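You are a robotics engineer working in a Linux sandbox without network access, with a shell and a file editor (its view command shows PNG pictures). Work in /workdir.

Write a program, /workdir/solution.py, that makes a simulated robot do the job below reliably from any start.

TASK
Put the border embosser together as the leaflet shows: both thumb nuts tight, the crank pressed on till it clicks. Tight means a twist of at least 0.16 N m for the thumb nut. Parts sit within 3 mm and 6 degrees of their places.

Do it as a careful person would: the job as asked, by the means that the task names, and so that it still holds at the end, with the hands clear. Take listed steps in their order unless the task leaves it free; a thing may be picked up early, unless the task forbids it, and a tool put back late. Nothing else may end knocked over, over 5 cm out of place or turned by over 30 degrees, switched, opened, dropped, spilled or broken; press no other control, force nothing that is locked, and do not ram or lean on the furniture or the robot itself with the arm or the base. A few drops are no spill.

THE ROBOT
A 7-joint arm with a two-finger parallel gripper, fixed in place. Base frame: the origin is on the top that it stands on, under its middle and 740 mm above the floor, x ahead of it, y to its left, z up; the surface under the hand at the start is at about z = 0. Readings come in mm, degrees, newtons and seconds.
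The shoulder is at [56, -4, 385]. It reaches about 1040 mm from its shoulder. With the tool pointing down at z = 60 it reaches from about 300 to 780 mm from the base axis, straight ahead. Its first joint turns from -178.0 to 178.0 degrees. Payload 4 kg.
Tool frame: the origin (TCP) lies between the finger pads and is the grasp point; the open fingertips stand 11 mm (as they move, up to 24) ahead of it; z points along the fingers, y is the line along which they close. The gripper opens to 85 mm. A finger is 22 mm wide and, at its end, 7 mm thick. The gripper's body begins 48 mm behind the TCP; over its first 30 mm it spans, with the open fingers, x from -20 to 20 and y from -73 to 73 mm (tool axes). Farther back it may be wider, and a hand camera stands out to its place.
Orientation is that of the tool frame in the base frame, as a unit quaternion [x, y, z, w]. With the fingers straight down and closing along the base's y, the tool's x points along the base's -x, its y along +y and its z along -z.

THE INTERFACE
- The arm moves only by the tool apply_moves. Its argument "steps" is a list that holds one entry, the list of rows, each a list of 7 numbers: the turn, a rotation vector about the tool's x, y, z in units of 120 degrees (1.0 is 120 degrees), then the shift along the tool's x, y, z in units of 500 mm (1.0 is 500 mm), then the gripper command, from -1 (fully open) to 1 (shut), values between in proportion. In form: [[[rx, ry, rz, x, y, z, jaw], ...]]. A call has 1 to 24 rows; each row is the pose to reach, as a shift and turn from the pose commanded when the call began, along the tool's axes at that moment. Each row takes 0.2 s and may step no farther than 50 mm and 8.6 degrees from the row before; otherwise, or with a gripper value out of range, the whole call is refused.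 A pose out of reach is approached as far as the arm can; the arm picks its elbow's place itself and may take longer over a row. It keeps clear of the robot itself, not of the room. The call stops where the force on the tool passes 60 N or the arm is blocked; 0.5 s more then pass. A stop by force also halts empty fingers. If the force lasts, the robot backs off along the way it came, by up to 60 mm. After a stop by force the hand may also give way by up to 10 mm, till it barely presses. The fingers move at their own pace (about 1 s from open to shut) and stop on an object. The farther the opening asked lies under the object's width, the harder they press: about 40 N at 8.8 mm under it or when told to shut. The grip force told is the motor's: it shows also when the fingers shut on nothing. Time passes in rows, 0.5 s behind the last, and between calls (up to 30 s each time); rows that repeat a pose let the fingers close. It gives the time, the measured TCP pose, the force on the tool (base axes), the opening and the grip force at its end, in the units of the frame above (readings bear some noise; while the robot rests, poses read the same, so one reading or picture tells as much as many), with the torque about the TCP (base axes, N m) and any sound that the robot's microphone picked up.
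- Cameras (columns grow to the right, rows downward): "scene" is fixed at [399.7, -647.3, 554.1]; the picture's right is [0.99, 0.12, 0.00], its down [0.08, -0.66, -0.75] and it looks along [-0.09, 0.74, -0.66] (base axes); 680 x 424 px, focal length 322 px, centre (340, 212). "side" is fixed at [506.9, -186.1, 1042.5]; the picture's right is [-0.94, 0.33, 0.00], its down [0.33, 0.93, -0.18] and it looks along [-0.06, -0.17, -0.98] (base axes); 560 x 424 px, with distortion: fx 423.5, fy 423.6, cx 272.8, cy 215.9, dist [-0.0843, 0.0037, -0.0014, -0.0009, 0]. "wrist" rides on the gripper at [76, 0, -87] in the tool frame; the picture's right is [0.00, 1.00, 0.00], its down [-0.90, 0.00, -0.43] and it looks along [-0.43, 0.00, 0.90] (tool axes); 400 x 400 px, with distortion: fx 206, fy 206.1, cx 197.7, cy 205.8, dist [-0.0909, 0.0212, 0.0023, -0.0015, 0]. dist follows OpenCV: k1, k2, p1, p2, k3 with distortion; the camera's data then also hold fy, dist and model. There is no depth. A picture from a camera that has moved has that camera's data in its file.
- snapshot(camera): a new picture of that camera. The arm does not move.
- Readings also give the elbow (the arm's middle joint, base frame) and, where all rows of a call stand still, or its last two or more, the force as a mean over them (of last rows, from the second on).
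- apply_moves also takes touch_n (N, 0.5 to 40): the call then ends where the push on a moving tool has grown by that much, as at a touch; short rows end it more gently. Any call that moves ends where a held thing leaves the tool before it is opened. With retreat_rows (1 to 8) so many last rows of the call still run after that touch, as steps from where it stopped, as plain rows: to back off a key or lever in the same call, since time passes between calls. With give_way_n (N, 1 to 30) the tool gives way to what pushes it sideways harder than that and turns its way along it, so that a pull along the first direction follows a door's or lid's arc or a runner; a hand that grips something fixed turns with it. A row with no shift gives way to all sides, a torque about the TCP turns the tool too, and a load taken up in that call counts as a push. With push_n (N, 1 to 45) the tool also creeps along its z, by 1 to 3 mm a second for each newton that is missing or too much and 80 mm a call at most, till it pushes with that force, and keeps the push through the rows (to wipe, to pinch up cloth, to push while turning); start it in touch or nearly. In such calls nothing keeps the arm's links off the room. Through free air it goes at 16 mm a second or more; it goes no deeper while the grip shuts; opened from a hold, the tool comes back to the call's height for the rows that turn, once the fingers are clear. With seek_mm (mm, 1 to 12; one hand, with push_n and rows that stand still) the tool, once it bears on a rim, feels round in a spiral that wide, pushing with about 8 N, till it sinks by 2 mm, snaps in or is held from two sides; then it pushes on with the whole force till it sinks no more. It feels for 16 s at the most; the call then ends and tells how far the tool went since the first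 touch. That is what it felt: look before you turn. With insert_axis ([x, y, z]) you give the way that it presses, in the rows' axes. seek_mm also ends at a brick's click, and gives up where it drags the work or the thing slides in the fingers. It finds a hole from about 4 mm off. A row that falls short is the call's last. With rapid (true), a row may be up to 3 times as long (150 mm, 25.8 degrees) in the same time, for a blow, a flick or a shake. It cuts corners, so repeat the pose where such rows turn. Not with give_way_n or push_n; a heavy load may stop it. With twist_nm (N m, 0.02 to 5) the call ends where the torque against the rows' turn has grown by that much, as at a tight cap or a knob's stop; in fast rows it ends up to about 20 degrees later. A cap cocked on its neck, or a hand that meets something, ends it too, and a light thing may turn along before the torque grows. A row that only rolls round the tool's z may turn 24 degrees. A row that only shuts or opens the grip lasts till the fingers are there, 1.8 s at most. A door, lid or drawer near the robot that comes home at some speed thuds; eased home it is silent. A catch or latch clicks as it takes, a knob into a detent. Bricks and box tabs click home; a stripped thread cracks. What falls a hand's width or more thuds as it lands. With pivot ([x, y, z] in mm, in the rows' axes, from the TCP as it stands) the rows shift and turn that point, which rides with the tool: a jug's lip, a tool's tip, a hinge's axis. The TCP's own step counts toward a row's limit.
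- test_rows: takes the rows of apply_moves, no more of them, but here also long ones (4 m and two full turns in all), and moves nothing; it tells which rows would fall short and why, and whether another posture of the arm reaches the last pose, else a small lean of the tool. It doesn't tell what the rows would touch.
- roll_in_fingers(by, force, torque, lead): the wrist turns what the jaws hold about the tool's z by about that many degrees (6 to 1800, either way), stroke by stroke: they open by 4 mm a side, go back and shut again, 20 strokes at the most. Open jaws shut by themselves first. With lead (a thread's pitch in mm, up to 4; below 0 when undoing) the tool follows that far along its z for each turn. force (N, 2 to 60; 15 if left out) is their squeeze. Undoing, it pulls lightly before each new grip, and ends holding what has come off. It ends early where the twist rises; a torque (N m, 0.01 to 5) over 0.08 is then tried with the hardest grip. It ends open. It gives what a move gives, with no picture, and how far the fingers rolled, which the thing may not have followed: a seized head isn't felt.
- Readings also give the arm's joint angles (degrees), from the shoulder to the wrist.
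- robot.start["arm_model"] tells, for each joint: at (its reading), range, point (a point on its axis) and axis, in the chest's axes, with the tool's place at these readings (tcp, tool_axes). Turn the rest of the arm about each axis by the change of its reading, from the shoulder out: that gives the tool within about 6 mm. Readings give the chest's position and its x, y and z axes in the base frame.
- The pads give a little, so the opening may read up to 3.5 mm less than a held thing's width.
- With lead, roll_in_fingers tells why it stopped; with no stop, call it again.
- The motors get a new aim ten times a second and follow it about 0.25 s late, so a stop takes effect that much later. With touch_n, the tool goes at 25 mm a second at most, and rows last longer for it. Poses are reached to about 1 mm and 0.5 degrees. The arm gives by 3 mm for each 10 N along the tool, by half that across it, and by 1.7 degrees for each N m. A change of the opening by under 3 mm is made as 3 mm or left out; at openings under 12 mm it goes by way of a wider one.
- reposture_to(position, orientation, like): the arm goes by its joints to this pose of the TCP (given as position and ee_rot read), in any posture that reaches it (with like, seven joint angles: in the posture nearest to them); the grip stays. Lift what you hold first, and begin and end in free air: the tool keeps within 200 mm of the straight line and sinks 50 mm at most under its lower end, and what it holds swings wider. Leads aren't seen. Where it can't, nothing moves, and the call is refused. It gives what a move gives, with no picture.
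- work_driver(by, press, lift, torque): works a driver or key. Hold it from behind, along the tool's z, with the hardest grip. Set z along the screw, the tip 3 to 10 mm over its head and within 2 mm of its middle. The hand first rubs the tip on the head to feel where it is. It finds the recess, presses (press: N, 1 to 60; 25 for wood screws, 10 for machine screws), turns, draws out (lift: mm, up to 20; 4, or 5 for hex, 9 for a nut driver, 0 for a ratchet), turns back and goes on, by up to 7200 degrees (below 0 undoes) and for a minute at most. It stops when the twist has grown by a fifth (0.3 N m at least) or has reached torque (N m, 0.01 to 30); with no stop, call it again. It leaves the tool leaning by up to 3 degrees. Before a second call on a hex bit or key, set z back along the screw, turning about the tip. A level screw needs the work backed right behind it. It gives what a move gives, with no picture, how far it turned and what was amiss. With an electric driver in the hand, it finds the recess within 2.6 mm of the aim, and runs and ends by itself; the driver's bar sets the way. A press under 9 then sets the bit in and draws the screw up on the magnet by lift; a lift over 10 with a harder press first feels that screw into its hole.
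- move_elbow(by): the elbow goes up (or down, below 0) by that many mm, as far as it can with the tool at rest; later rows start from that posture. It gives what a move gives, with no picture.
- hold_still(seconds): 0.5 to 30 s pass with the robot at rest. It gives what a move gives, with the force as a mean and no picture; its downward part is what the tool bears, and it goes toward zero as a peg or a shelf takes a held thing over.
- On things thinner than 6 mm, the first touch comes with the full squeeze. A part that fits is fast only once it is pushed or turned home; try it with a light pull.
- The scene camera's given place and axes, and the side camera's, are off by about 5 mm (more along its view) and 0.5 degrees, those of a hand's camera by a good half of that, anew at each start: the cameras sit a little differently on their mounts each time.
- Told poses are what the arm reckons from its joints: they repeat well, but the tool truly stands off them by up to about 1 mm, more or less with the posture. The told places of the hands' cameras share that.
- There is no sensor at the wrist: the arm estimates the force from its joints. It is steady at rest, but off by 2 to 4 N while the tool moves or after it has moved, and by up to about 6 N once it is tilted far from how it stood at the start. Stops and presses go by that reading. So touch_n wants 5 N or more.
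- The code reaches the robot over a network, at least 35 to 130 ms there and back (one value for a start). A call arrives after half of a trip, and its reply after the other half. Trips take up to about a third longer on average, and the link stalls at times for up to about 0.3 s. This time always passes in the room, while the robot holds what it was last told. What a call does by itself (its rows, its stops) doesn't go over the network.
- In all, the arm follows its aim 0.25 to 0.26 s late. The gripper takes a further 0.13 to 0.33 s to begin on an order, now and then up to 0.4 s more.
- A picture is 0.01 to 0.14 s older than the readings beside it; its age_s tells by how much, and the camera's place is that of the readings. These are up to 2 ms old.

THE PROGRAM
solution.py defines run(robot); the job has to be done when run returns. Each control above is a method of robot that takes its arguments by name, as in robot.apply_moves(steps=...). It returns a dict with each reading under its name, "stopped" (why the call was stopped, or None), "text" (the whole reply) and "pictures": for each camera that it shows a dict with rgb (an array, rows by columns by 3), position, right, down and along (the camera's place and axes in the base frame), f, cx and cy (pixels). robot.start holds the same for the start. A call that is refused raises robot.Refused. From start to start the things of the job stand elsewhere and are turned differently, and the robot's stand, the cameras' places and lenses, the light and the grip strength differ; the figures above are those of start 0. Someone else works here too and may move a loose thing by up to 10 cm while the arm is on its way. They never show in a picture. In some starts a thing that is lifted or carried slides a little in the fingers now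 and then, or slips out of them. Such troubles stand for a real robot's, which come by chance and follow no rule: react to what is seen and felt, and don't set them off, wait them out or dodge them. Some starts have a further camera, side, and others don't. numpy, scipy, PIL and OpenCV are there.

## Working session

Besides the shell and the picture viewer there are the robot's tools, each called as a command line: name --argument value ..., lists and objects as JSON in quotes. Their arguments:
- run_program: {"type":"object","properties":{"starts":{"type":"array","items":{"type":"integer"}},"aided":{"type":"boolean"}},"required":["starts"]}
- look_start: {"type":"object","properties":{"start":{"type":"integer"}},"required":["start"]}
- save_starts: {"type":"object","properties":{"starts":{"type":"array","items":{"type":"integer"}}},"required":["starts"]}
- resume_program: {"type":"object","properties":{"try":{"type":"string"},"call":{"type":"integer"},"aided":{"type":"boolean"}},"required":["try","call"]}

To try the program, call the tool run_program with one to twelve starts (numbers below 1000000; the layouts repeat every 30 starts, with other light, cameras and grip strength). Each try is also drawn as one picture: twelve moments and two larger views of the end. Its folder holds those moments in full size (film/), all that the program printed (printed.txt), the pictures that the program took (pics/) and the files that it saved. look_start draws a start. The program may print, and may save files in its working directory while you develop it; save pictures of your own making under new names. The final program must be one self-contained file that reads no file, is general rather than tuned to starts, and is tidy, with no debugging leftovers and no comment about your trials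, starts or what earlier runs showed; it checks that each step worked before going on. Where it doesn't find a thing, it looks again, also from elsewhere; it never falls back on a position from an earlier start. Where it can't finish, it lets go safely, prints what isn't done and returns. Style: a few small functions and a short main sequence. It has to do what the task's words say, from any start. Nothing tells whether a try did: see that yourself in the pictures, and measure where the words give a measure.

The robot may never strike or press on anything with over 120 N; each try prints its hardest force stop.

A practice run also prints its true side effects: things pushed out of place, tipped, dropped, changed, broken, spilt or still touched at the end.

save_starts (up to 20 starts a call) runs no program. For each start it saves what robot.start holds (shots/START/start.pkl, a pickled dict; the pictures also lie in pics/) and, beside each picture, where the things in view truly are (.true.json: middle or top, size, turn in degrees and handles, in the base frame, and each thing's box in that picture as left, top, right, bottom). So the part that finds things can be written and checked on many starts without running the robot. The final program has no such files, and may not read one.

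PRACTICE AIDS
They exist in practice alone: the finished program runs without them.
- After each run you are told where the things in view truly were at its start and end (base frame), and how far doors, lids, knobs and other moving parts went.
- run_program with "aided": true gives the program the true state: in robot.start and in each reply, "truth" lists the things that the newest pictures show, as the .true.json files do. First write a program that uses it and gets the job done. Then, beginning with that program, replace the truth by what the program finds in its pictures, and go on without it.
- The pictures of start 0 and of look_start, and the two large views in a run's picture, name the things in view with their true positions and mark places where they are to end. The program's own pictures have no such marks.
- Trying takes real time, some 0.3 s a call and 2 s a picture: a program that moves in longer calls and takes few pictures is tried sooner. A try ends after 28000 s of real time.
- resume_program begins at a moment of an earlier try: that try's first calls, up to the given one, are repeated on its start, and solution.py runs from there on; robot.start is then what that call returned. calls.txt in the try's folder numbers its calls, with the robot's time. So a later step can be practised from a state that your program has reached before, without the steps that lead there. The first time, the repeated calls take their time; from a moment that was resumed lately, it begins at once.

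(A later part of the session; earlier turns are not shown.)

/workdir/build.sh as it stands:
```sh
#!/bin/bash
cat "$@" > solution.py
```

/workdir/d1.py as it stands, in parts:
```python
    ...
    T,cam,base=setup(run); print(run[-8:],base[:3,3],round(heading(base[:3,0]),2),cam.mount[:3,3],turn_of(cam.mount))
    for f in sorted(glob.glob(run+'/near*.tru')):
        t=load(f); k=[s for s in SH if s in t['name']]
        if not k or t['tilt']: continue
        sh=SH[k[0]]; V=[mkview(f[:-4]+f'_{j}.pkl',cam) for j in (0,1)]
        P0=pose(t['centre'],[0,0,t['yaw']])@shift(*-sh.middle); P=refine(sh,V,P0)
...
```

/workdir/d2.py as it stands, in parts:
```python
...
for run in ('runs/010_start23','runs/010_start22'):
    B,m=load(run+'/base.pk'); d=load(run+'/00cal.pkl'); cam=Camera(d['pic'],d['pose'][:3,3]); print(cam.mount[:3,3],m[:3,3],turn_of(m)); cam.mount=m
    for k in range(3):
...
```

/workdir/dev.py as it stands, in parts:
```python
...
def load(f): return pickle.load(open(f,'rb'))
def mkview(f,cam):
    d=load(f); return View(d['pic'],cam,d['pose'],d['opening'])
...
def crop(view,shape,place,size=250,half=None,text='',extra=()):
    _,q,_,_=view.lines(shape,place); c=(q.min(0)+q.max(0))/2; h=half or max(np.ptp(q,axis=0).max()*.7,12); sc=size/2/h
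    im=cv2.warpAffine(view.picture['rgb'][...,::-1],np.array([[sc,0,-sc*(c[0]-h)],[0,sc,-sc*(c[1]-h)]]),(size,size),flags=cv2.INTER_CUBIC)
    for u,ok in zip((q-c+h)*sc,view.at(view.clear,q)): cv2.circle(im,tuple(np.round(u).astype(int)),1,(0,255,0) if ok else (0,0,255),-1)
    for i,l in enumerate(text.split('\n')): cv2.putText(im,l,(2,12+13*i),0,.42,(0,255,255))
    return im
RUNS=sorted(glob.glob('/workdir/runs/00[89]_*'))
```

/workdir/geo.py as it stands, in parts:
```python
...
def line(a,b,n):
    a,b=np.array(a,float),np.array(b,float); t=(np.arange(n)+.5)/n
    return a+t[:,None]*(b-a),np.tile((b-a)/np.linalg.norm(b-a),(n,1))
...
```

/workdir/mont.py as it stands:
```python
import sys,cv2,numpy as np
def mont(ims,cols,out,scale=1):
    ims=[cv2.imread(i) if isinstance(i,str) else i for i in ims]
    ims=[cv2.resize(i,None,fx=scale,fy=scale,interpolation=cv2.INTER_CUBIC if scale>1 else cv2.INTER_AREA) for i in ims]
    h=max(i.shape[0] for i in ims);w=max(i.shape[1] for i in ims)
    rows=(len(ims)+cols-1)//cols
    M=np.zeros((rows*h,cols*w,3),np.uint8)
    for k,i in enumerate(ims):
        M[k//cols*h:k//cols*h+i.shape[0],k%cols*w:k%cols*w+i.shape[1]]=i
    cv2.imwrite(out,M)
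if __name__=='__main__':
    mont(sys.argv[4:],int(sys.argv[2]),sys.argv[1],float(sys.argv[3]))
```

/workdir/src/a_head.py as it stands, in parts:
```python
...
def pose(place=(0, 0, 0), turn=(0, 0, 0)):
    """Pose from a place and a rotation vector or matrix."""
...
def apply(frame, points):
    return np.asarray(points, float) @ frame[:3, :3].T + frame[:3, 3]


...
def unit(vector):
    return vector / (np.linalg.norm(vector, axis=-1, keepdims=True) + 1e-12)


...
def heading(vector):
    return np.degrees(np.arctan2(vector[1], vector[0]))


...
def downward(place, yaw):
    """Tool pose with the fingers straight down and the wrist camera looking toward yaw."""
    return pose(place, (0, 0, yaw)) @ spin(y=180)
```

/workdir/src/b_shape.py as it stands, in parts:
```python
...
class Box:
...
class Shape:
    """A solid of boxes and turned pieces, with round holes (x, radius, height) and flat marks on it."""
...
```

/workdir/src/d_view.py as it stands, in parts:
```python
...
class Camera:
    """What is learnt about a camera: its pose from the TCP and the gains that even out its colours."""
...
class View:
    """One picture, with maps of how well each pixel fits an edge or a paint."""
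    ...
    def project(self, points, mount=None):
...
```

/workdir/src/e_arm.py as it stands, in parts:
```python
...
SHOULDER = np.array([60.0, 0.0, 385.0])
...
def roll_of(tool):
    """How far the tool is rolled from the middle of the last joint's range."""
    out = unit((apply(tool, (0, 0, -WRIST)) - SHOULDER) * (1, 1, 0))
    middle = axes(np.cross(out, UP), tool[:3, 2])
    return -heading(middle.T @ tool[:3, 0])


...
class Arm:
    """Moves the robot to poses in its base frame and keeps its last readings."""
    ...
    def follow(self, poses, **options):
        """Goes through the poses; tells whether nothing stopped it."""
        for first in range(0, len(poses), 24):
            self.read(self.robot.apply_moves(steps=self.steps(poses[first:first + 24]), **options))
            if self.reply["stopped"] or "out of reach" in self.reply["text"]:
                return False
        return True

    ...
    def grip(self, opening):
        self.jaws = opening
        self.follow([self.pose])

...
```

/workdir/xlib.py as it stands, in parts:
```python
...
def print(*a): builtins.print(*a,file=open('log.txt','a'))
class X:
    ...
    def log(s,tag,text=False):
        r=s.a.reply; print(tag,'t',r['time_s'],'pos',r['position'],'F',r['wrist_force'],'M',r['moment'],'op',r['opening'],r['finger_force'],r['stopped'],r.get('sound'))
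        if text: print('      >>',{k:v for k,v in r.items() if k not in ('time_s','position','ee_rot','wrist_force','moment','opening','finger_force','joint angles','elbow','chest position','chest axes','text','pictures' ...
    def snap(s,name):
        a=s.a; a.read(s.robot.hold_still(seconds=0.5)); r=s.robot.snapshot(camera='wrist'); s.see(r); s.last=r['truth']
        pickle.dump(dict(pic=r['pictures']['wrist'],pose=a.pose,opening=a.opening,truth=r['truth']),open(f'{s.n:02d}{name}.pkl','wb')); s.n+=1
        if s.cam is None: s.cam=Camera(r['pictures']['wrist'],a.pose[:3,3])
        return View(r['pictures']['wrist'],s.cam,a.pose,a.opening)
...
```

```bash
cd /workdir && sed "s/('embosser base'/(B/; s/thumb nut/N/; s/ None None//" runs/014_start52/log.txt | cut -c1-290 | awk 'NR<26 || NR>(n-75)' n=$(wc -l < runs/014_start52/log.txt)
```

```text
    [('N', [507.0, -40.0, 93.0], -117.0, 0), (B, [463.0, 4.0, 50.0], 135.0, 0)]
stroke 0 turned 260 zb 85.8 m0 [-0.3, -0.04, 0.35] J [ 25.8  52.4  49.1 107.3 -54.1  47.3 -82.6] t 423.6 pos [506.4, -40.7, 111.7] F [-2.2, 0.0, 1.9] M [-0.29, 0.19, 0.23] op 28.0 19.6
   open t 424.8 pos [506.8, -40.4, 111.9] F [0.2, 0.5, 1.3] M [-0.28, 0.08, 0.2] op 37.4 0.0
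    [('N', [507.0, -40.0, 92.0], -17.0, 0), (B, [463.0, 4.0, 50.0], 135.0, 0)]
stroke 1 turned 131 zb 85.3 m0 [-0.08, 0.03, 0.13] J [ -5.2  43.1   0.2 106.3  -0.1  30.5  -0.5] t 435.5 pos [506.5, -40.6, 111.7] F [0.1, 0.1, 0.8] M [-0.04, 0.18, 0.2] op 27.6 22.3 stopped in row 7: the torque grew by the amount asked; the commanded pose is now the measured one None
    [('N', [507.0, -40.0, 92.0], -148.0, 0), (B, [463.0, 4.0, 50.0], 135.0, 0)]
   +3 roll 3.9 t 438.0 pos [506.5, -40.6, 111.7] F [0.5, 0.9, 0.7] M [-0.07, 0.17, 0.25] op 27.6 22.2
   +3 roll 6.7 t 439.2 pos [506.5, -40.6, 111.7] F [-0.2, 0.8, 0.2] M [-0.08, 0.04, 0.23] op 27.6 22.2
   +3 roll 10.0 t 440.5 pos [506.5, -40.5, 111.7] F [-0.2, 0.7, -0.1] M [-0.14, 0.03, 0.19] op 27.6 22.6
   +3 roll 12.8 t 441.7 pos [506.5, -40.5, 111.7] F [-0.2, 0.8, 0.2] M [-0.11, 0.05, 0.22] op 27.6 22.5
    [('N', [507.0, -40.0, 92.0], -160.0, 0), (B, [463.0, 4.0, 50.0], 135.0, 0)]
   +3 roll 15.8 t 444.2 pos [506.5, -40.5, 111.6] F [0.4, 1.3, 0.1] M [-0.35, 0.01, 0.24] op 27.6 22.0
   +3 roll 18.9 t 445.5 pos [506.5, -40.5, 111.6] F [0.9, 0.5, 0.1] M [-0.15, 0.05, 0.29] op 27.6 22.4
   +3 roll 21.9 t 446.7 pos [506.5, -40.5, 111.6] F [-0.3, 0.4, -0.1] M [-0.14, -0.17, 0.08] op 27.6 22.5
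   +3 roll 24.7 t 447.9 pos [506.5, -40.5, 111.6] F [-0.2, 0.0, -0.2] M [-0.1, -0.11, 0.1] op 27.6 21.9
    [('N', [507.0, -40.0, 92.0], -172.0, 0), (B, [463.0, 4.0, 50.0], 135.0, 0)]
   +3 roll 27.7 t 450.4 pos [506.5, -40.5, 111.6] F [-0.1, 0.9, -0.5] M [-0.34, -0.03, 0.1] op 27.6 22.2
   +3 roll 30.6 t 451.7 pos [506.5, -40.5, 111.6] F [-0.3, 0.1, 0.3] M [-0.25, -0.06, 0.08] op 27.6 22.3
   +3 roll 33.9 t 452.9 pos [506.5, -40.5, 111.6] F [0.0, 0.3, 0.2] M [-0.26, -0.01, 0.02] op 27.6 21.4
   +3 roll 37.0 t 454.1 pos [506.5, -40.5, 111.6] F [0.6, 0.0, 1.5] M [-0.25, 0.11, 0.0] op 27.6 22.0
    [('N', [507.0, -40.0, 92.0], 176.0, 0), (B, [463.0, 4.0, 50.0], 135.0, 0)]
   open t 456.7 pos [506.5, -40.5, 111.5] F [0.4, 0.3, 1.2] M [-0.27, 0.1, 0.01] op 38.1 0.2
    [('N', [507.0, -40.0, 92.0], 176.0, 0), (B, [463.0, 4.0, 50.0], 135.0, 0)]
stroke 2 turned 247 zb 84.5 m0 [0.06, -0.14, 0.14] J [ 24.2  51.2  46.3 107.4 -52.2  45.4 -70.8] t 467.0 pos [506.5, -40.5, 111.0] F [-0.8, 1.3, 0.5] M [-0.41, 0.13, 0.19] op 27.6 21.7 stopped in row 13: the torque grew by the amount asked; the commanded pose is now the measured one None
    [('N', [507.0, -40.0, 91.0], -70.0, 0), (B, [463.0, 4.0, 50.0], 135.0, 0)]
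    [('N', [507.0, -40.0, 88.0], 105.0, 0), (B, [463.0, 4.0, 50.0], 135.0, 0)]
   +3 roll -5.1 t 588.3 pos [506.6, -40.4, 107.1] F [-1.4, 0.0, 0.9] M [-0.12, -0.02, 0.2] op 28.0 21.8
   +3 roll -2.1 t 589.5 pos [506.6, -40.4, 107.1] F [-0.5, 0.7, 0.7] M [-0.26, 0.11, 0.13] op 28.0 21.6
   +3 roll 1.0 t 590.7 pos [506.6, -40.4, 107.1] F [-0.2, 0.5, -0.1] M [-0.26, 0.1, 0.1] op 28.0 22.0
   +3 roll 4.0 t 591.9 pos [506.6, -40.4, 107.1] F [0.1, -0.1, -0.4] M [-0.19, 0.06, 0.17] op 28.0 21.6
    [('N', [507.0, -40.0, 88.0], 93.0, 0), (B, [463.0, 4.0, 50.0], 135.0, 0)]
   +3 roll 6.9 t 594.4 pos [506.6, -40.4, 107.1] F [0.6, 1.7, -0.8] M [-0.33, 0.03, 0.26] op 28.0 21.9
   +3 roll 9.9 t 595.7 pos [506.6, -40.4, 107.1] F [-0.2, 0.6, 0.3] M [-0.25, -0.05, 0.25] op 28.0 22.4
   +3 roll 13.1 t 596.9 pos [506.6, -40.4, 107.1] F [-0.1, 1.2, -0.1] M [-0.17, -0.05, 0.21] op 28.0 21.6
   +3 roll 16.0 t 598.1 pos [506.6, -40.4, 107.1] F [-0.7, 1.7, 0.9] M [-0.21, -0.06, 0.18] op 28.0 21.7
    [('N', [507.0, -40.0, 88.0], 81.0, 0), (B, [463.0, 4.0, 50.0], 135.0, 0)]
   +3 roll 19.2 t 600.7 pos [506.6, -40.4, 107.1] F [-0.2, 1.4, 0.5] M [-0.17, -0.03, 0.16] op 28.0 21.9
   +3 roll 22.1 t 602.0 pos [506.6, -40.4, 107.0] F [-0.5, 0.5, 0.4] M [-0.03, -0.07, 0.12] op 28.0 22.2
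   +3 roll 24.8 t 603.3 pos [506.6, -40.4, 107.0] F [0.1, -0.3, -0.2] M [0.03, 0.01, 0.13] op 28.0 21.7
   +3 roll 28.0 t 604.5 pos [506.6, -40.4, 107.0] F [-0.8, 1.2, 0.4] M [-0.19, -0.12, 0.14] op 28.0 22.2
    [('N', [507.0, -40.0, 88.0], 69.0, 0), (B, [463.0, 4.0, 50.0], 135.0, 0)]
   open t 607.0 pos [506.6, -40.4, 107.0] F [-0.7, 0.6, 0.3] M [-0.1, -0.12, 0.12] op 38.1 0.0
    [('N', [507.0, -40.0, 88.0], 69.0, 0), (B, [463.0, 4.0, 50.0], 135.0, 0)]
stroke 8 turned 81 zb 81.4 m0 [-0.24, -0.01, 0.14] J [-13.2  44.6 -11.4 105.8  15.1  31.1  35.8] t 615.8 pos [506.7, -40.5, 107.4] F [0.6, -0.5, 0.8] M [0.16, -0.05, 0.08] op 28.0 22.0 stopped in row 6: the torque grew by the amount asked; the commanded pose is now the measured one None
    [('N', [507.0, -40.0, 87.0], -12.0, 0), (B, [463.0, 4.0, 50.0], 135.0, 0)]
   +3 roll -46.1 t 618.3 pos [506.7, -40.5, 107.4] F [-0.2, -0.7, 0.1] M [0.16, -0.12, 0.09] op 28.0 22.1
   +3 roll -42.9 t 619.6 pos [506.7, -40.5, 107.4] F [-0.6, 0.0, 1.1] M [-0.05, -0.18, 0.21] op 28.0 22.0
   +3 roll -39.8 t 620.8 pos [506.7, -40.5, 107.3] F [-1.6, 0.8, 0.7] M [-0.11, -0.31, 0.13] op 28.0 21.9
   +3 roll -36.9 t 622.0 pos [506.7, -40.5, 107.3] F [-1.8, -0.1, 0.7] M [-0.03, -0.4, 0.08] op 28.0 21.3
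    [('N', [507.0, -40.0, 87.0], -24.0, 0), (B, [463.0, 4.0, 50.0], 135.0, 0)]
   +3 roll -34.1 t 624.5 pos [506.7, -40.5, 107.3] F [-0.7, 1.0, 0.8] M [-0.15, -0.15, 0.08] op 28.0 22.0
   +3 roll -30.8 t 625.8 pos [506.7, -40.5, 107.3] F [-0.5, -0.1, 0.1] M [-0.07, 0.0, -0.02] op 28.0 21.9
   +3 roll -27.8 t 627.0 pos [506.7, -40.5, 107.3] F [-1.8, -0.4, 1.0] M [0.08, -0.18, 0.06] op 28.0 21.7
   +3 roll -25.0 t 628.2 pos [506.7, -40.5, 107.3] F [-1.3, -0.5, 0.7] M [-0.02, -0.22, 0.06] op 28.0 21.6
    [('N', [507.0, -40.0, 87.0], -36.0, 0), (B, [463.0, 4.0, 50.0], 135.0, 0)]
   +3 roll -21.8 t 630.8 pos [506.7, -40.5, 107.3] F [-1.1, 0.4, 0.0] M [-0.14, -0.16, 0.09] op 28.0 22.2
   +3 roll -19.1 t 632.0 pos [506.7, -40.5, 107.3] F [-0.6, 0.8, -0.4] M [-0.09, -0.22, 0.11] op 28.0 21.8
   +3 roll -15.8 t 633.3 pos [506.7, -40.5, 107.3] F [-0.7, 0.2, -0.4] M [-0.16, -0.1, 0.17] op 28.0 22.5
   +3 roll -12.7 t 634.5 pos [506.7, -40.5, 107.3] F [-1.1, 0.8, 0.3] M [-0.07, -0.17, 0.19] op 28.0 21.8
    [('N', [507.0, -40.0, 87.0], -48.0, 0), (B, [463.0, 4.0, 50.0], 135.0, 0)]
   open t 637.0 pos [506.7, -40.5, 107.2] F [-1.1, 1.0, 0.1] M [-0.15, -0.17, 0.19] op 38.1 0.1
    [('N', [507.0, -40.0, 87.0], -48.0, 0), (B, [463.0, 4.0, 50.0], 135.0, 0)]
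stroke 9 turned 132 zb 81.0 m0 [-0.28, 0.05, 0.12] J [ -3.5  43.8   2.8 106.   -4.1  30.5   1.6] t 646.4 pos [507.0, -40.4, 107.3] F [-1.2, 0.6, 0.7] M [-0.25, -0.09, 0.13] op 27.6 21.8 stopped in row 8: the torque grew by the amount asked; the commanded pose is now the measured one None
    [('N', [507.0, -40.0, 87.0], 180.0, 0), (B, [463.0, 4.0, 50.0], 135.0, 0)]
   +3 roll 5.2 t 649.0 pos [507.2, -40.4, 107.3] F [0.0, 0.6, -0.5] M [-0.2, -0.02, 0.1] op 27.6 22.3
   +3 roll 8.2 t 650.2 pos [507.1, -40.5, 107.3] F [-0.5, 0.4, 0.0] M [-0.12, -0.09, 0.07] op 27.6 21.8
   +3 roll 11.3 t 651.4 pos [507.1, -40.5, 107.2] F [-0.4, 0.3, 0.8] M [-0.19, -0.07, -0.01] op 27.6 21.9
   +3 roll 14.0 t 652.6 pos [507.1, -40.5, 107.2] F [-0.4, -0.8, 0.5] M [-0.13, -0.01, 0.05] op 27.6 21.7
    [('N', [507.0, -40.0, 87.0], 168.0, 0), (B, [463.0, 4.0, 50.0], 135.0, 0)]
   +3 roll 17.0 t 655.1 pos [507.1, -40.6, 107.2] F [0.5, 1.0, 1.5] M [-0.38, 0.19, 0.07] op 27.6 21.9
   +3 roll 20.0 t 656.4 pos [507.1, -40.6, 107.2] F [0.7, 0.7, 0.9] M [-0.35, 0.19, 0.12] op 27.6 21.6
   +3 roll 23.2 t 657.6 pos [507.0, -40.6, 107.2] F [-0.4, 0.4, 1.0] M [-0.27, 0.05, 0.09] op 27.6 22.0
   +3 roll 26.3 t 658.9 pos [507.0, -40.6, 107.2] F [-0.8, 0.5, 1.0] M [-0.23, -0.01, 0.18] op 27.6 22.5
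    [('N', [507.0, -40.0, 87.0], 156.0, 0), (B, [463.0, 4.0, 50.0], 135.0, 0)]
   +3 roll 29.0 t 661.3 pos [507.0, -40.6, 107.2] F [-1.1, 0.3, 0.7] M [-0.13, -0.05, 0.19] op 27.6 21.7
   +3 roll 32.1 t 662.6 pos [507.0, -40.7, 107.2] F [-0.2, 0.6, 0.2] M [-0.16, -0.06, 0.07] op 27.6 22.4
   +3 roll 35.1 t 663.8 pos [507.0, -40.7, 107.2] F [-0.3, 0.1, 0.8] M [-0.17, -0.07, -0.1] op 27.6 21.8
   +3 roll 38.0 t 665.0 pos [507.0, -40.7, 107.1] F [0.2, -0.2, -0.2] M [-0.09, -0.01, -0.06] op 27.6 22.3
    [('N', [507.0, -40.0, 87.0], 144.0, 0), (B, [463.0, 4.0, 50.0], 135.0, 0)]
   open t 667.5 pos [507.0, -40.7, 107.1] F [0.5, -0.1, -0.1] M [-0.08, 0.01, -0.06] op 38.1 0.0
    [('N', [507.0, -40.0, 87.0], 144.0, 0), (B, [463.0, 4.0, 50.0], 135.0, 0)]
stroke 10 turned 203 zb 80.3 m0 [-0.38, 0.08, 0.08] J [  9.5  45.3  22.3 106.7 -29.   33.7 -46.8] t 678.1 pos [506.8, -40.6, 106.2] F [-0.9, 0.6, 1.4] M [-0.37, -0.15, 0.34] op 28.0 22.1 stopped in row 12: the torque grew by the amount asked; the commanded pose is now the measured one None
    [('N', [507.0, -40.0, 86.0], -59.0, 0), (B, [463.0, 4.0, 50.0], 135.0, 0)]
   +3 roll 75.9 t 680.6 pos [506.8, -40.7, 106.2] F [0.3, 1.4, 0.4] M [-0.25, 0.03, 0.29] op 28.0 21.8
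   +3 roll 79.1 t 681.9 pos [506.8, -40.7, 106.2] F [0.2, 0.3, 1.0] M [-0.2, 0.08, 0.21] op 28.0 21.1
   +3 roll 82.3 t 683.1 pos [506.8, -40.6, 106.1] F [0.3, 0.4, 1.0] M [-0.24, 0.27, 0.19] op 28.0 21.5
   +3 roll 85.2 t 684.3 pos [506.8, -40.6, 106.1] F [0.0, 0.4, -0.3] M [-0.28, 0.17, 0.17] op 28.0 21.4
    [('N', [507.0, -40.0, 86.0], -71.0, 0), (B, [463.0, 4.0, 50.0], 135.0, 0)]
   +3 roll 88.0 t 686.8 pos [506.8, -40.6, 106.1] F [0.3, 0.9, -0.2] M [-0.28, 0.15, 0.23] op 28.0 21.4
   +3 roll 91.1 t 688.1 pos [506.7, -40.6, 106.1] F [0.1, 0.7, 0.6] M [-0.33, 0.05, 0.2] op 28.0 21.5
   +3 roll 94.3 t 689.3 pos [506.7, -40.6, 106.1] F [0.0, 0.7, 0.4] M [-0.31, 0.05, 0.16] op 28.0 22.0
   +3 roll 97.1 t 690.5 pos [506.7, -40.6, 106.1] F [-0.6, 1.4, 0.1] M [-0.27, -0.07, 0.13] op 28.0 21.3
    [('N', [507.0, -40.0, 86.0], -83.0, 0), (B, [463.0, 4.0, 50.0], 135.0, 0)]
   +3 roll 99.9 t 693.0 pos [506.7, -40.6, 106.1] F [0.0, 0.9, 1.0] M [-0.15, 0.01, 0.28] op 28.0 21.3
   +3 roll 103.2 t 694.3 pos [506.7, -40.6, 106.0] F [-0.5, 0.6, -0.7] M [0.04, -0.12, 0.35] op 28.0 21.8
   +3 roll 106.0 t 695.5 pos [506.6, -40.6, 106.0] F [-1.0, 0.0, 0.0] M [0.05, -0.13, 0.19] op 28.0 21.7
   +3 roll 108.9 t 696.7 pos [506.6, -40.6, 106.0] F [0.2, -0.2, 0.0] M [0.23, 0.05, 0.24] op 28.0 22.0
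    [('N', [507.0, -40.0, 86.0], -95.0, 0), (B, [463.0, 4.0, 50.0], 135.0, 0)]
   open t 699.2 pos [506.6, -40.6, 106.0] F [0.3, -0.3, 0.0] M [0.2, 0.03, 0.24] op 37.4 0.2
    [('N', [507.0, -40.0, 86.0], -95.0, 0), (B, [463.0, 4.0, 50.0], 135.0, 0)]
```

```bash
cd /workdir && cat > t4.py <<'EOF'
def run(robot):
    x=X.__new__(X); x.robot=robot; x.truth={}; x.n=0; x.cam=None
    x.a=a=Arm(robot); z0=a.pose[2,3]
    def look():
        x.snap('nut'); return [(u['centre'],u['yaw']) for u in x.last if 'base' in u['name'] or ('nut' in u['name'] and u['centre'][2]>50)]
    c=np.array([506.7,-40.5,0]); az=heading(c-SHOULDER)+180
    def at(roll): return downward(c+(0,0,78.5+3.5+23),az-roll)
    for g in (25,25,24,22,19):
        a.jaws=38; a.follow([at(r) for r in np.linspace(-roll_of(a.pose),-80,14)]+[at(-80)]); a.grip(g); print('grip',g,a.reply['finger_force'],a.reply['moment'],look())
        for j in range(16):
            a.follow([at(-80+10*j+5),at(-80+10*j+10)]*1+[at(-80+10*j+10)]); r=a.reply
            print('   roll %.1f'%-roll_of(a.pose),r['moment'][2],r['wrist_force'],r['stopped'],[l for l in r['text'].split('\n') if 'sound' in l or 'heard' in l],look() if j%2 else '')
        a.grip(38); x.log('open'); print(look())
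EOF
./build.sh src/*.py xlib.py t4.py
```

```text
(no output)
```

resume_program --try "014_start52" --call 605 --aided true

```text
start 52: the program ran to its end; ended at 901 s after 195 calls; force stops 0; side effects: none; picture: runs/015_start52/film.png
truly, at the start (base frame, mm): bronze bush middle [641.0, -232.0, 16.0], turned 46.0 degrees; bronze bush middle [324.0, 270.0, 16.0], turned -83.0 degrees; bronze bush middle [560.0, -78.0, 16.0], turned 51.0 degrees; bronze bush middle [286.0, 299.0, 16.0], turned -81.0 degrees; brass pattern roller middle [410.0, -62.0, 51.0], turned -165.0 degrees; rubber roller middle [370.0, 74.0, 42.0], turned 140.0 degrees; strip guide middle [615.0, -205.0, 34.0], turned 115.0 degrees; spacer sleeve middle [668.0, -145.0, 31.0], turned 135.0 degrees; strip guide middle [254.0, 156.0, 34.0], turned 155.0 degrees; spacer sleeve middle [315.0, 209.0, 31.0], turned 135.0 degrees; bridge plate middle [535.0, 76.0, 22.0], turned 135.0 degrees; thumb nut middle [724.0, -65.0, 15.0], turned -81.0 degrees; thumb nut middle [604.0, 132.0, 15.0], turned -140.0 degrees; hand crank middle [655.0, 71.0, 17.0], turned 145.0 degrees; border embosser leaflet middle [348.0, -245.0, 133.0], turned 143.0 degrees; embosser base middle [463.0, 4.0, 50.0], turned 135.0 degrees
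truly, at the end (base frame, mm): bronze bush middle [475.0, -7.0, 79.0], turned 15.0 degrees; bronze bush middle [453.0, 14.0, 79.0], turned -180.0 degrees; brass pattern roller middle [453.0, 14.0, 60.0], turned 159.0 degrees; rubber roller middle [475.0, -8.0, 51.0], turned 82.0 degrees; strip guide middle [443.0, -17.0, 42.0], turned 135.0 degrees; spacer sleeve middle [507.0, -41.0, 47.0], turned 103.0 degrees; strip guide middle [484.0, 24.0, 42.0], turned 135.0 degrees; spacer sleeve middle [419.0, 48.0, 47.0], turned 51.0 degrees; bridge plate middle [464.0, 4.0, 74.0], turned 135.0 degrees; thumb nut middle [507.0, -40.0, 85.0], turned 101.0 degrees; thumb nut middle [604.0, 132.0, 15.0], turned -140.0 degrees; hand crank middle [655.0, 71.0, 17.0], turned 145.0 degrees; embosser base middle [463.0, 4.0, 50.0], turned 135.0 degrees; border embosser board middle [499.0, 39.0, 13.0], turned 135.0 degrees; border embosser leaflet middle [348.0, -245.0, 133.0], turned 143.0 degrees
```

```bash
cd /workdir && sed "s/ None \[\]//; s/\[463.0, 4.0, 50.0\]/B/; s/507.0, -40.0, //; s/\.0//g" runs/015_start52/log.txt | cut -c1-160
```

```text
grip 25 9.2 [-0.42, -09, 08] [([86], -95), (B, 135)]
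   roll -69.9 0.12 [-2.6, 2.2, 0.3] 
   roll -60.3 0.1 [-4.1, 1.4, 2.5] [([86], -114), (B, 135)]
   roll -50.1 0.14 [-3.3, 3.5, 2.1] 
   roll -40.1 08 [-3.6, 2.4, -0.1] [([86], -134), (B, 135)]
   roll -29.9 03 [-0.6, 3.6, 0.5] 
   roll -20.1 07 [-1.3, 4.3, -0.5] [([86], -154), (B, 135)]
   roll -9.7 -03 [-1.3, 3.7, 0.3] 
   roll -0.3 -07 [-1.1, 3.7, 0.2] [([86], -174), (B, 135)]
   roll 10.2 0.12 [0.5, 4.6, 0] 
   roll 20.4 0.2 [0.1, 2.2, 1.5] [([86], 166), (B, 135)]
   roll 30.2 0.13 [3.1, -0.2, 1.3] 
   roll 39.6 0.17 [2, 1.2, 0.2] [([85], 146), (B, 135)]
   roll 49.7 0.13 [1, 0.4, -0.1] 
   roll 60 0.22 [-0.6, -2.5, -0.4] [([85], 128), (B, 135)]
   roll 70 0.17 [0, 1.5, -1.3] 
   roll 79.9 0.17 [-2.2, -1.2, 1.5] [([85], 126), (B, 135)]
open t 739.2 pos [507, -40.4, 104.7] F [0.1, 0.8, -1.1] M [-0.26, 0.1, 0.18] op 38.1 0 None None
[([85], 126), (B, 135)]
grip 25 7.9 [-0.19, -0.14, 0.14] [([85], 126), (B, 135)]
   roll -70.3 0.18 [-1.2, -1, 0] 
   roll -60 0.2 [-0.4, 2.2, 0.2] [([85], 125), (B, 135)]
   roll -49.8 07 [-0.8, 1.7, 0] 
   roll -40.4 0.19 [-1.9, 0.9, 2.7] [([85], 124), (B, 135)]
   roll -30.1 08 [-0.7, 1.4, 0.1] 
   roll -19.6 0.15 [-1.6, 0.3, 0.3] [([85], 123), (B, 135)]
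   roll -10.2 07 [-1.9, -2, 0] 
   roll -0.1 0.13 [0.6, -1.1, 0.3] [([85], 123), (B, 135)]
   roll 10.5 0 [-1.2, -0.9, 0.7] 
   roll 19.7 0.13 [0, -2.5, -0.1] [([85], 122), (B, 135)]
   roll 30.1 0.2 [-2, 0.7, -0.3] 
   roll 40.1 0.25 [0.3, -0.5, 3] [([85], 122), (B, 135)]
   roll 49.9 0.22 [0.9, -0.4, 2.9] 
   roll 59.7 08 [-0.7, 0.7, 4.7] [([85], 122), (B, 135)]
   roll 70.1 0.23 [-2.7, -0.5, 1.1] 
   roll 79.8 0.33 [-3.3, 1.5, 0] [([85], 121), (B, 135)]
open t 778.1 pos [507.7, -40, 105.6] F [0.2, 1.3, 1.2] M [-0.15, 01, 0.14] op 38.1 0.1 None None
[([85], 121), (B, 135)]
grip 24 14.3 [-0.43, -0.13, -01] [([85], 121), (B, 135)]
   roll -70.1 0.16 [0.7, 1.9, 0.3] 
   roll -60.2 0.11 [1, 1.1, 0.6] [([85], 120), (B, 135)]
   roll -49.9 05 [-0.6, 1.8, -0.2] 
   roll -39.9 0.19 [-0.4, -0.1, 0.5] [([85], 119), (B, 135)]
   roll -30.1 0.27 [0.9, -0.6, 0.8] 
   roll -20.1 0.19 [1.3, 0, 2.9] [([85], 119), (B, 135)]
   roll -10.2 0.12 [0.5, -0.7, 2.5] 
   roll 0.2 0.16 [1.7, -1.6, 2] [([85], 119), (B, 135)]
   roll 9.7 0.17 [-0.9, -1.9, 1.4] 
   roll 19.8 -05 [0.5, -0.6, -0.2] [([85], 118), (B, 135)]
   roll 30.1 0.15 [-1.1, -1.5, 0.9] 
   roll 40.1 03 [-2.5, -3, 0.2] [([85], 118), (B, 135)]
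   roll 49.7 0.28 [-3, -2.4, 0.6] 
   roll 60.5 0.29 [-1.2, -1.7, -0.8] [([85], 118), (B, 135)]
   roll 69.6 0.33 [-2.9, -0.3, 0.4] 
   roll 80.1 0.17 [-3.6, 0.5, 1.1] [([85], 117), (B, 135)]
open t 818.7 pos [507.5, -40.5, 104.8] F [-0.3, 1.3, 0] M [-0.42, 0, 09] op 38.1 0.1 None None
[([85], 117), (B, 135)]
grip 22 21.6 [03, -0.34, 0.16] [([85], 117), (B, 135)]
   roll -70.2 0.22 [0.8, 0.3, 0.9] 
   roll -59.9 0.17 [0.6, -0.6, -1.2] [([85], 115), (B, 135)]
   roll -50.2 0.27 [0.6, 1.9, 1.1] 
   roll -40.2 0.25 [-3.4, 0.5, 0] [([85], 115), (B, 135)]
   roll -30.3 0.27 [-1, 2.5, -0.9] 
   roll -19.7 0.13 [-1.6, 2.3, 1] [([85], 114), (B, 135)]
   roll -10.2 07 [-0.4, 2.2, 3.2] 
   roll -0.2 0.19 [-0.6, 1.1, 2.8] [([85], 114), (B, 135)]
   roll 10.1 0.19 [-0.2, 0.7, 0.4] 
   roll 20.1 0.1 [-3.1, 0.2, 1.8] [([85], 113), (B, 135)]
   roll 29.6 0.19 [0, -1.2, -0.1] 
   roll 40 0.32 [-0.1, 1.3, 0.7] [([85], 113), (B, 135)]
   roll 49.7 0.18 [-0.4, 3, 0] 
   roll 59.9 0.32 [1.3, 1.6, -0.6] [([85], 112), (B, 135)]
   roll 70.4 0.46 [1.1, 1.3, 1.2] 
   roll 79.9 0.49 [-0.3, 1.4, 0] [([85], 112), (B, 135)]
open t 859.3 pos [506.7, -41.3, 105] F [-0.9, 0.9, 0.2] M [-0.37, -05, 0.29] op 37.4 0.1 None None
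[([85], 112), (B, 135)]
grip 19 30.1 [-0.2, -04, 0.33] [([85], 112), (B, 135)]
   roll -70 0.39 [-1.1, 0.8, 3.5] 
   roll -60 0.35 [-1.3, 1.6, 2.5] [([85], 108), (B, 135)]
   roll -50.2 0.32 [-0.7, 0.8, 5] 
   roll -40.4 0.46 [-1.3, 0.2, 2.1] [([85], 107), (B, 135)]
   roll -30 0.15 [0.7, 0, 0.3] 
   roll -20 0.15 [0.3, -0.2, 0.9] [([85], 104), (B, 135)]
   roll -10 0.32 [-0.2, -0.2, -0.5] 
   roll -0.4 0.46 [-1.4, 1.6, -4.1] [([85], 104), (B, 135)]
   roll 9.6 0.52 [-0.8, -0.2, -1.9] 
   roll 20.4 0.26 [0.5, -1.6, -0.1] [([85], 103), (B, 135)]
   roll 29.7 0.39 [0.1, 2.9, 3.2] 
   roll 39.7 0.43 [-1.9, 0.5, 4.3] [([85], 102), (B, 135)]
   roll 49.8 0.63 [-2.3, -1.7, 4.8] 
   roll 59.9 0.7 [-1, 0.1, 5.2] [([85], 102), (B, 135)]
   roll 69.6 0.51 [-1, 0.5, 5.3] 
   roll 80 0.38 [-0.5, -2.1, 4] [([85], 101), (B, 135)]
open t 900 pos [506.8, -39.3, 103.1] F [-0.9, 0.3, -0.3] M [-0.1, -0.22, 02] op 37.4 0.1 None None
[([85], 101), (B, 135)]
```

```bash
cd /workdir
cat > d3.py <<'EOF'
from dev import *
def ortho(v,base,x0,x1,y0,y1,z,s=6):
    X,Y=np.meshgrid(np.arange(x0,x1,1/s),np.arange(y1,y0,-1/s)); q=v.project(apply(base,np.stack([X,Y,X*0+z],-1))).astype(np.float32)
    im=cv2.remap(v.picture['rgb'][...,::-1].copy(),q[...,0],q[...,1],cv2.INTER_CUBIC)
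    for x in range(int(np.ceil(x0/10))*10,x1,10): cv2.line(im,((x-x0)*s,0),((x-x0)*s,8),(0,255,0)); cv2.putText(im,str(x),((x-x0)*s-10,20),0,.35,(0,255,255))
    for y in range(int(np.ceil(y0/10))*10,y1,10): cv2.line(im,(0,(y1-y)*s),(8,(y1-y)*s),(0,255,0)); cv2.putText(im,str(y),(10,(y1-y)*s+4),0,.35,(0,255,255))
    return im
if __name__=='__main__':
    run='runs/012_start52'; B,m=load(run+'/base.pk'); d=load(run+'/00cal.pkl'); cam=Camera(d['pic'],d['pose'][:3,3]); cam.mount=m
    V=[mkview(f,cam) for f in sorted(glob.glob(run+'/*.pkl'))[:50]]
    O=[]
    for (x,y,z) in ((158,35,17),(-158,35,17),(21,-163,11),(38,-102,10),(-38,-102,10)):
        p=apply(B,(x,y,z)); W=[v for v in V if v.at(v.clear,v.project(p+[(0,0,0),(20,0,0),(-20,0,0),(0,20,0),(0,-20,0)])).all()]
        W.sort(key=lambda v:np.linalg.norm(v.pose[:3,3]-p)); W=W[:8]; a=W[0]; b=max(W,key=lambda v:np.linalg.norm(unit(v.pose[:3,3]-p)-unit(a.pose[:3,3]-p)))
        O.append([ortho(v,B,x-30,x+30,y-30,y+30,z) for v in (a,b)])
    mont([o[0] for o in O]+[o[1] for o in O],5,'v/a.png')
EOF
python3 d3.py; python3 mont.py v/b.png 3 1 shots/0/pics/000_side.png shots/22/pics/000_scene.png shots/3/pics/000_scene.png shots/9/pics/000_scene.png shots/27/pics/000_scene.png shots/19/pics/000_scene.png
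```

```text
(no output)
```

View /workdir/v/a.png

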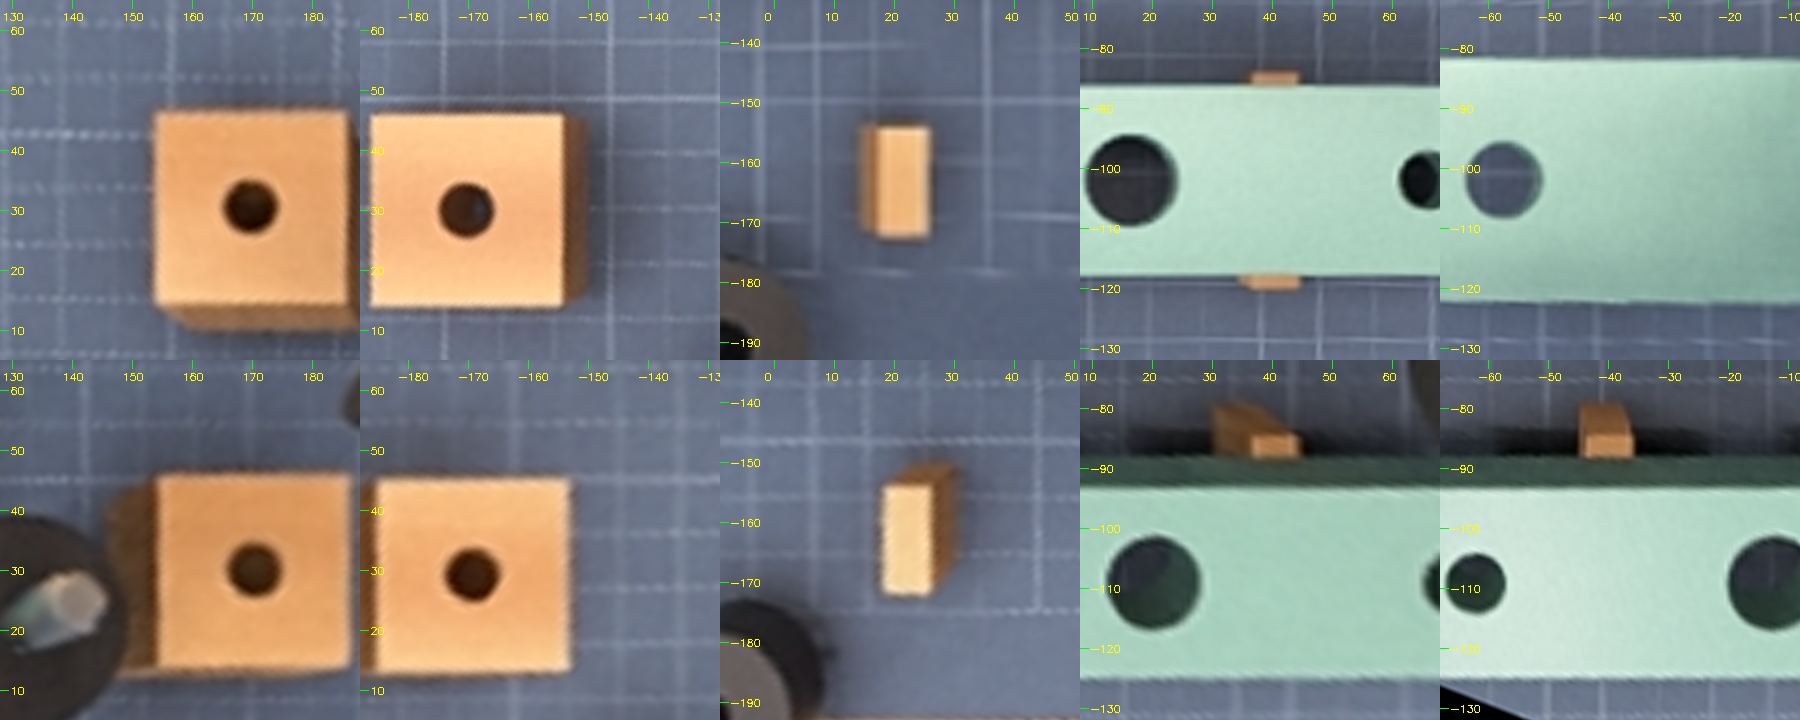

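View /workdir/v/b.png

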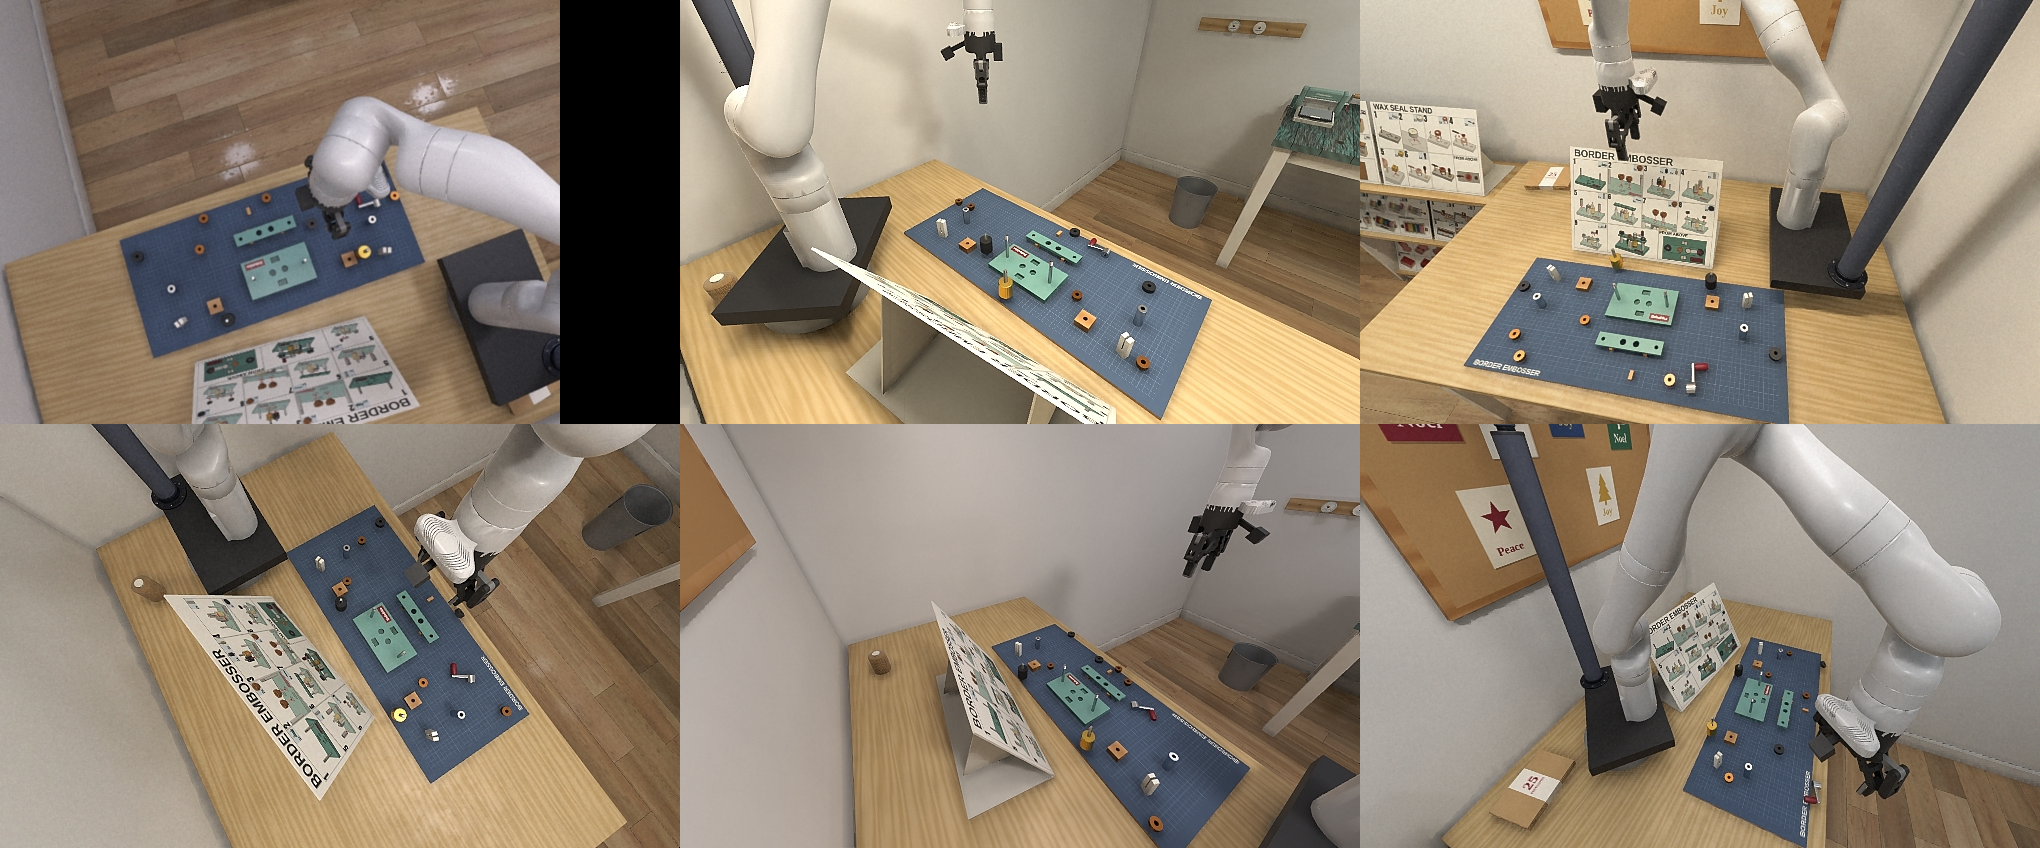

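```bash
cd /workdir && cat > d4.py <<'EOF'
from dev import *
F=Shape([Box(-4,0,216,420,68,98)],gap=10); O=[]
import sys
a=list(map(float,sys.argv[1:])); F=Shape([Box((a[0]+a[1])/2,(a[2]+a[3])/2,a[1]-a[0],a[3]-a[2],a[4],a[5])],gap=10)
V=[]
for s,c in ((0,'side'),(22,'scene'),(3,'scene'),(9,'scene'),(19,'scene'),(0,'scene')):
    st=load(f'shots/{s}/start.pkl'); p=st['pictures'][c]; v=View(p,Camera(p,p['position'])); V.append(v)
    O.append(crop(v,F,np.eye(4),size=500))
mont(O,3,'v/a.png')
EOF
python3 d4.py -110 110 -190 190 70 100
```

```text
(no output)
```

View /workdir/v/a.png

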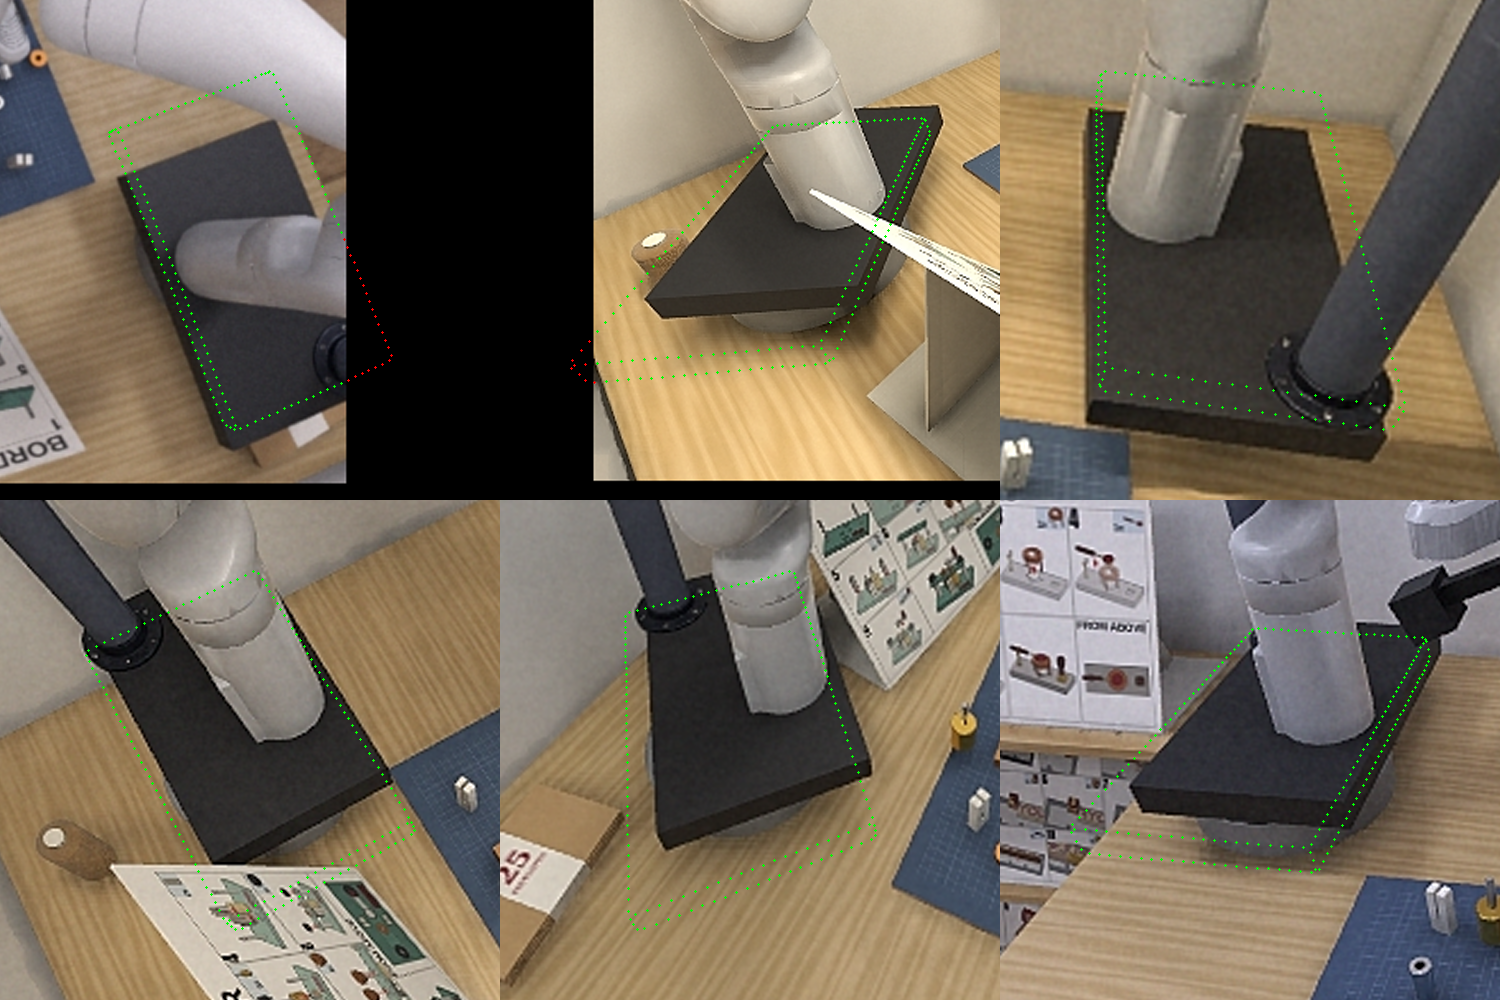

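```bash
cd /workdir && python3 d4.py -90 118 -128 218 75 100; python3 - <<'EOF'
from dev import *
O=[]
for run in RUNS:
    for f in sorted(glob.glob(run+'/near*.tru')):
        t=load(f)
        if t['tilt']>5 and 'crank' not in t['name'] or ('crank' in t['name'] and run in RUNS[:3]):
            for j in (0,1):
                d=load(f[:-4]+f'_{j}.pkl'); v=View(d['pic'],Camera(d['pic'],d['pose'][:3,3]),d['pose'],d['opening'])
                c=v.project(np.array(t['centre'])); h=max(t['size'])*0.55+6; sc=125/h
                im=cv2.warpAffine(v.picture['rgb'][...,::-1],np.array([[sc,0,-sc*(c[0]-h)],[0,sc,-sc*(c[1]-h)]]),(250,250),flags=cv2.INTER_CUBIC)
                cv2.putText(im,f"{run[-7:]} {t['name'][-8:]} t{t['tilt']}",(2,12),0,.42,(0,255,255)); O.append(im)
mont(O,8,'v/b.png')
EOF
```

```text
(no output)
```

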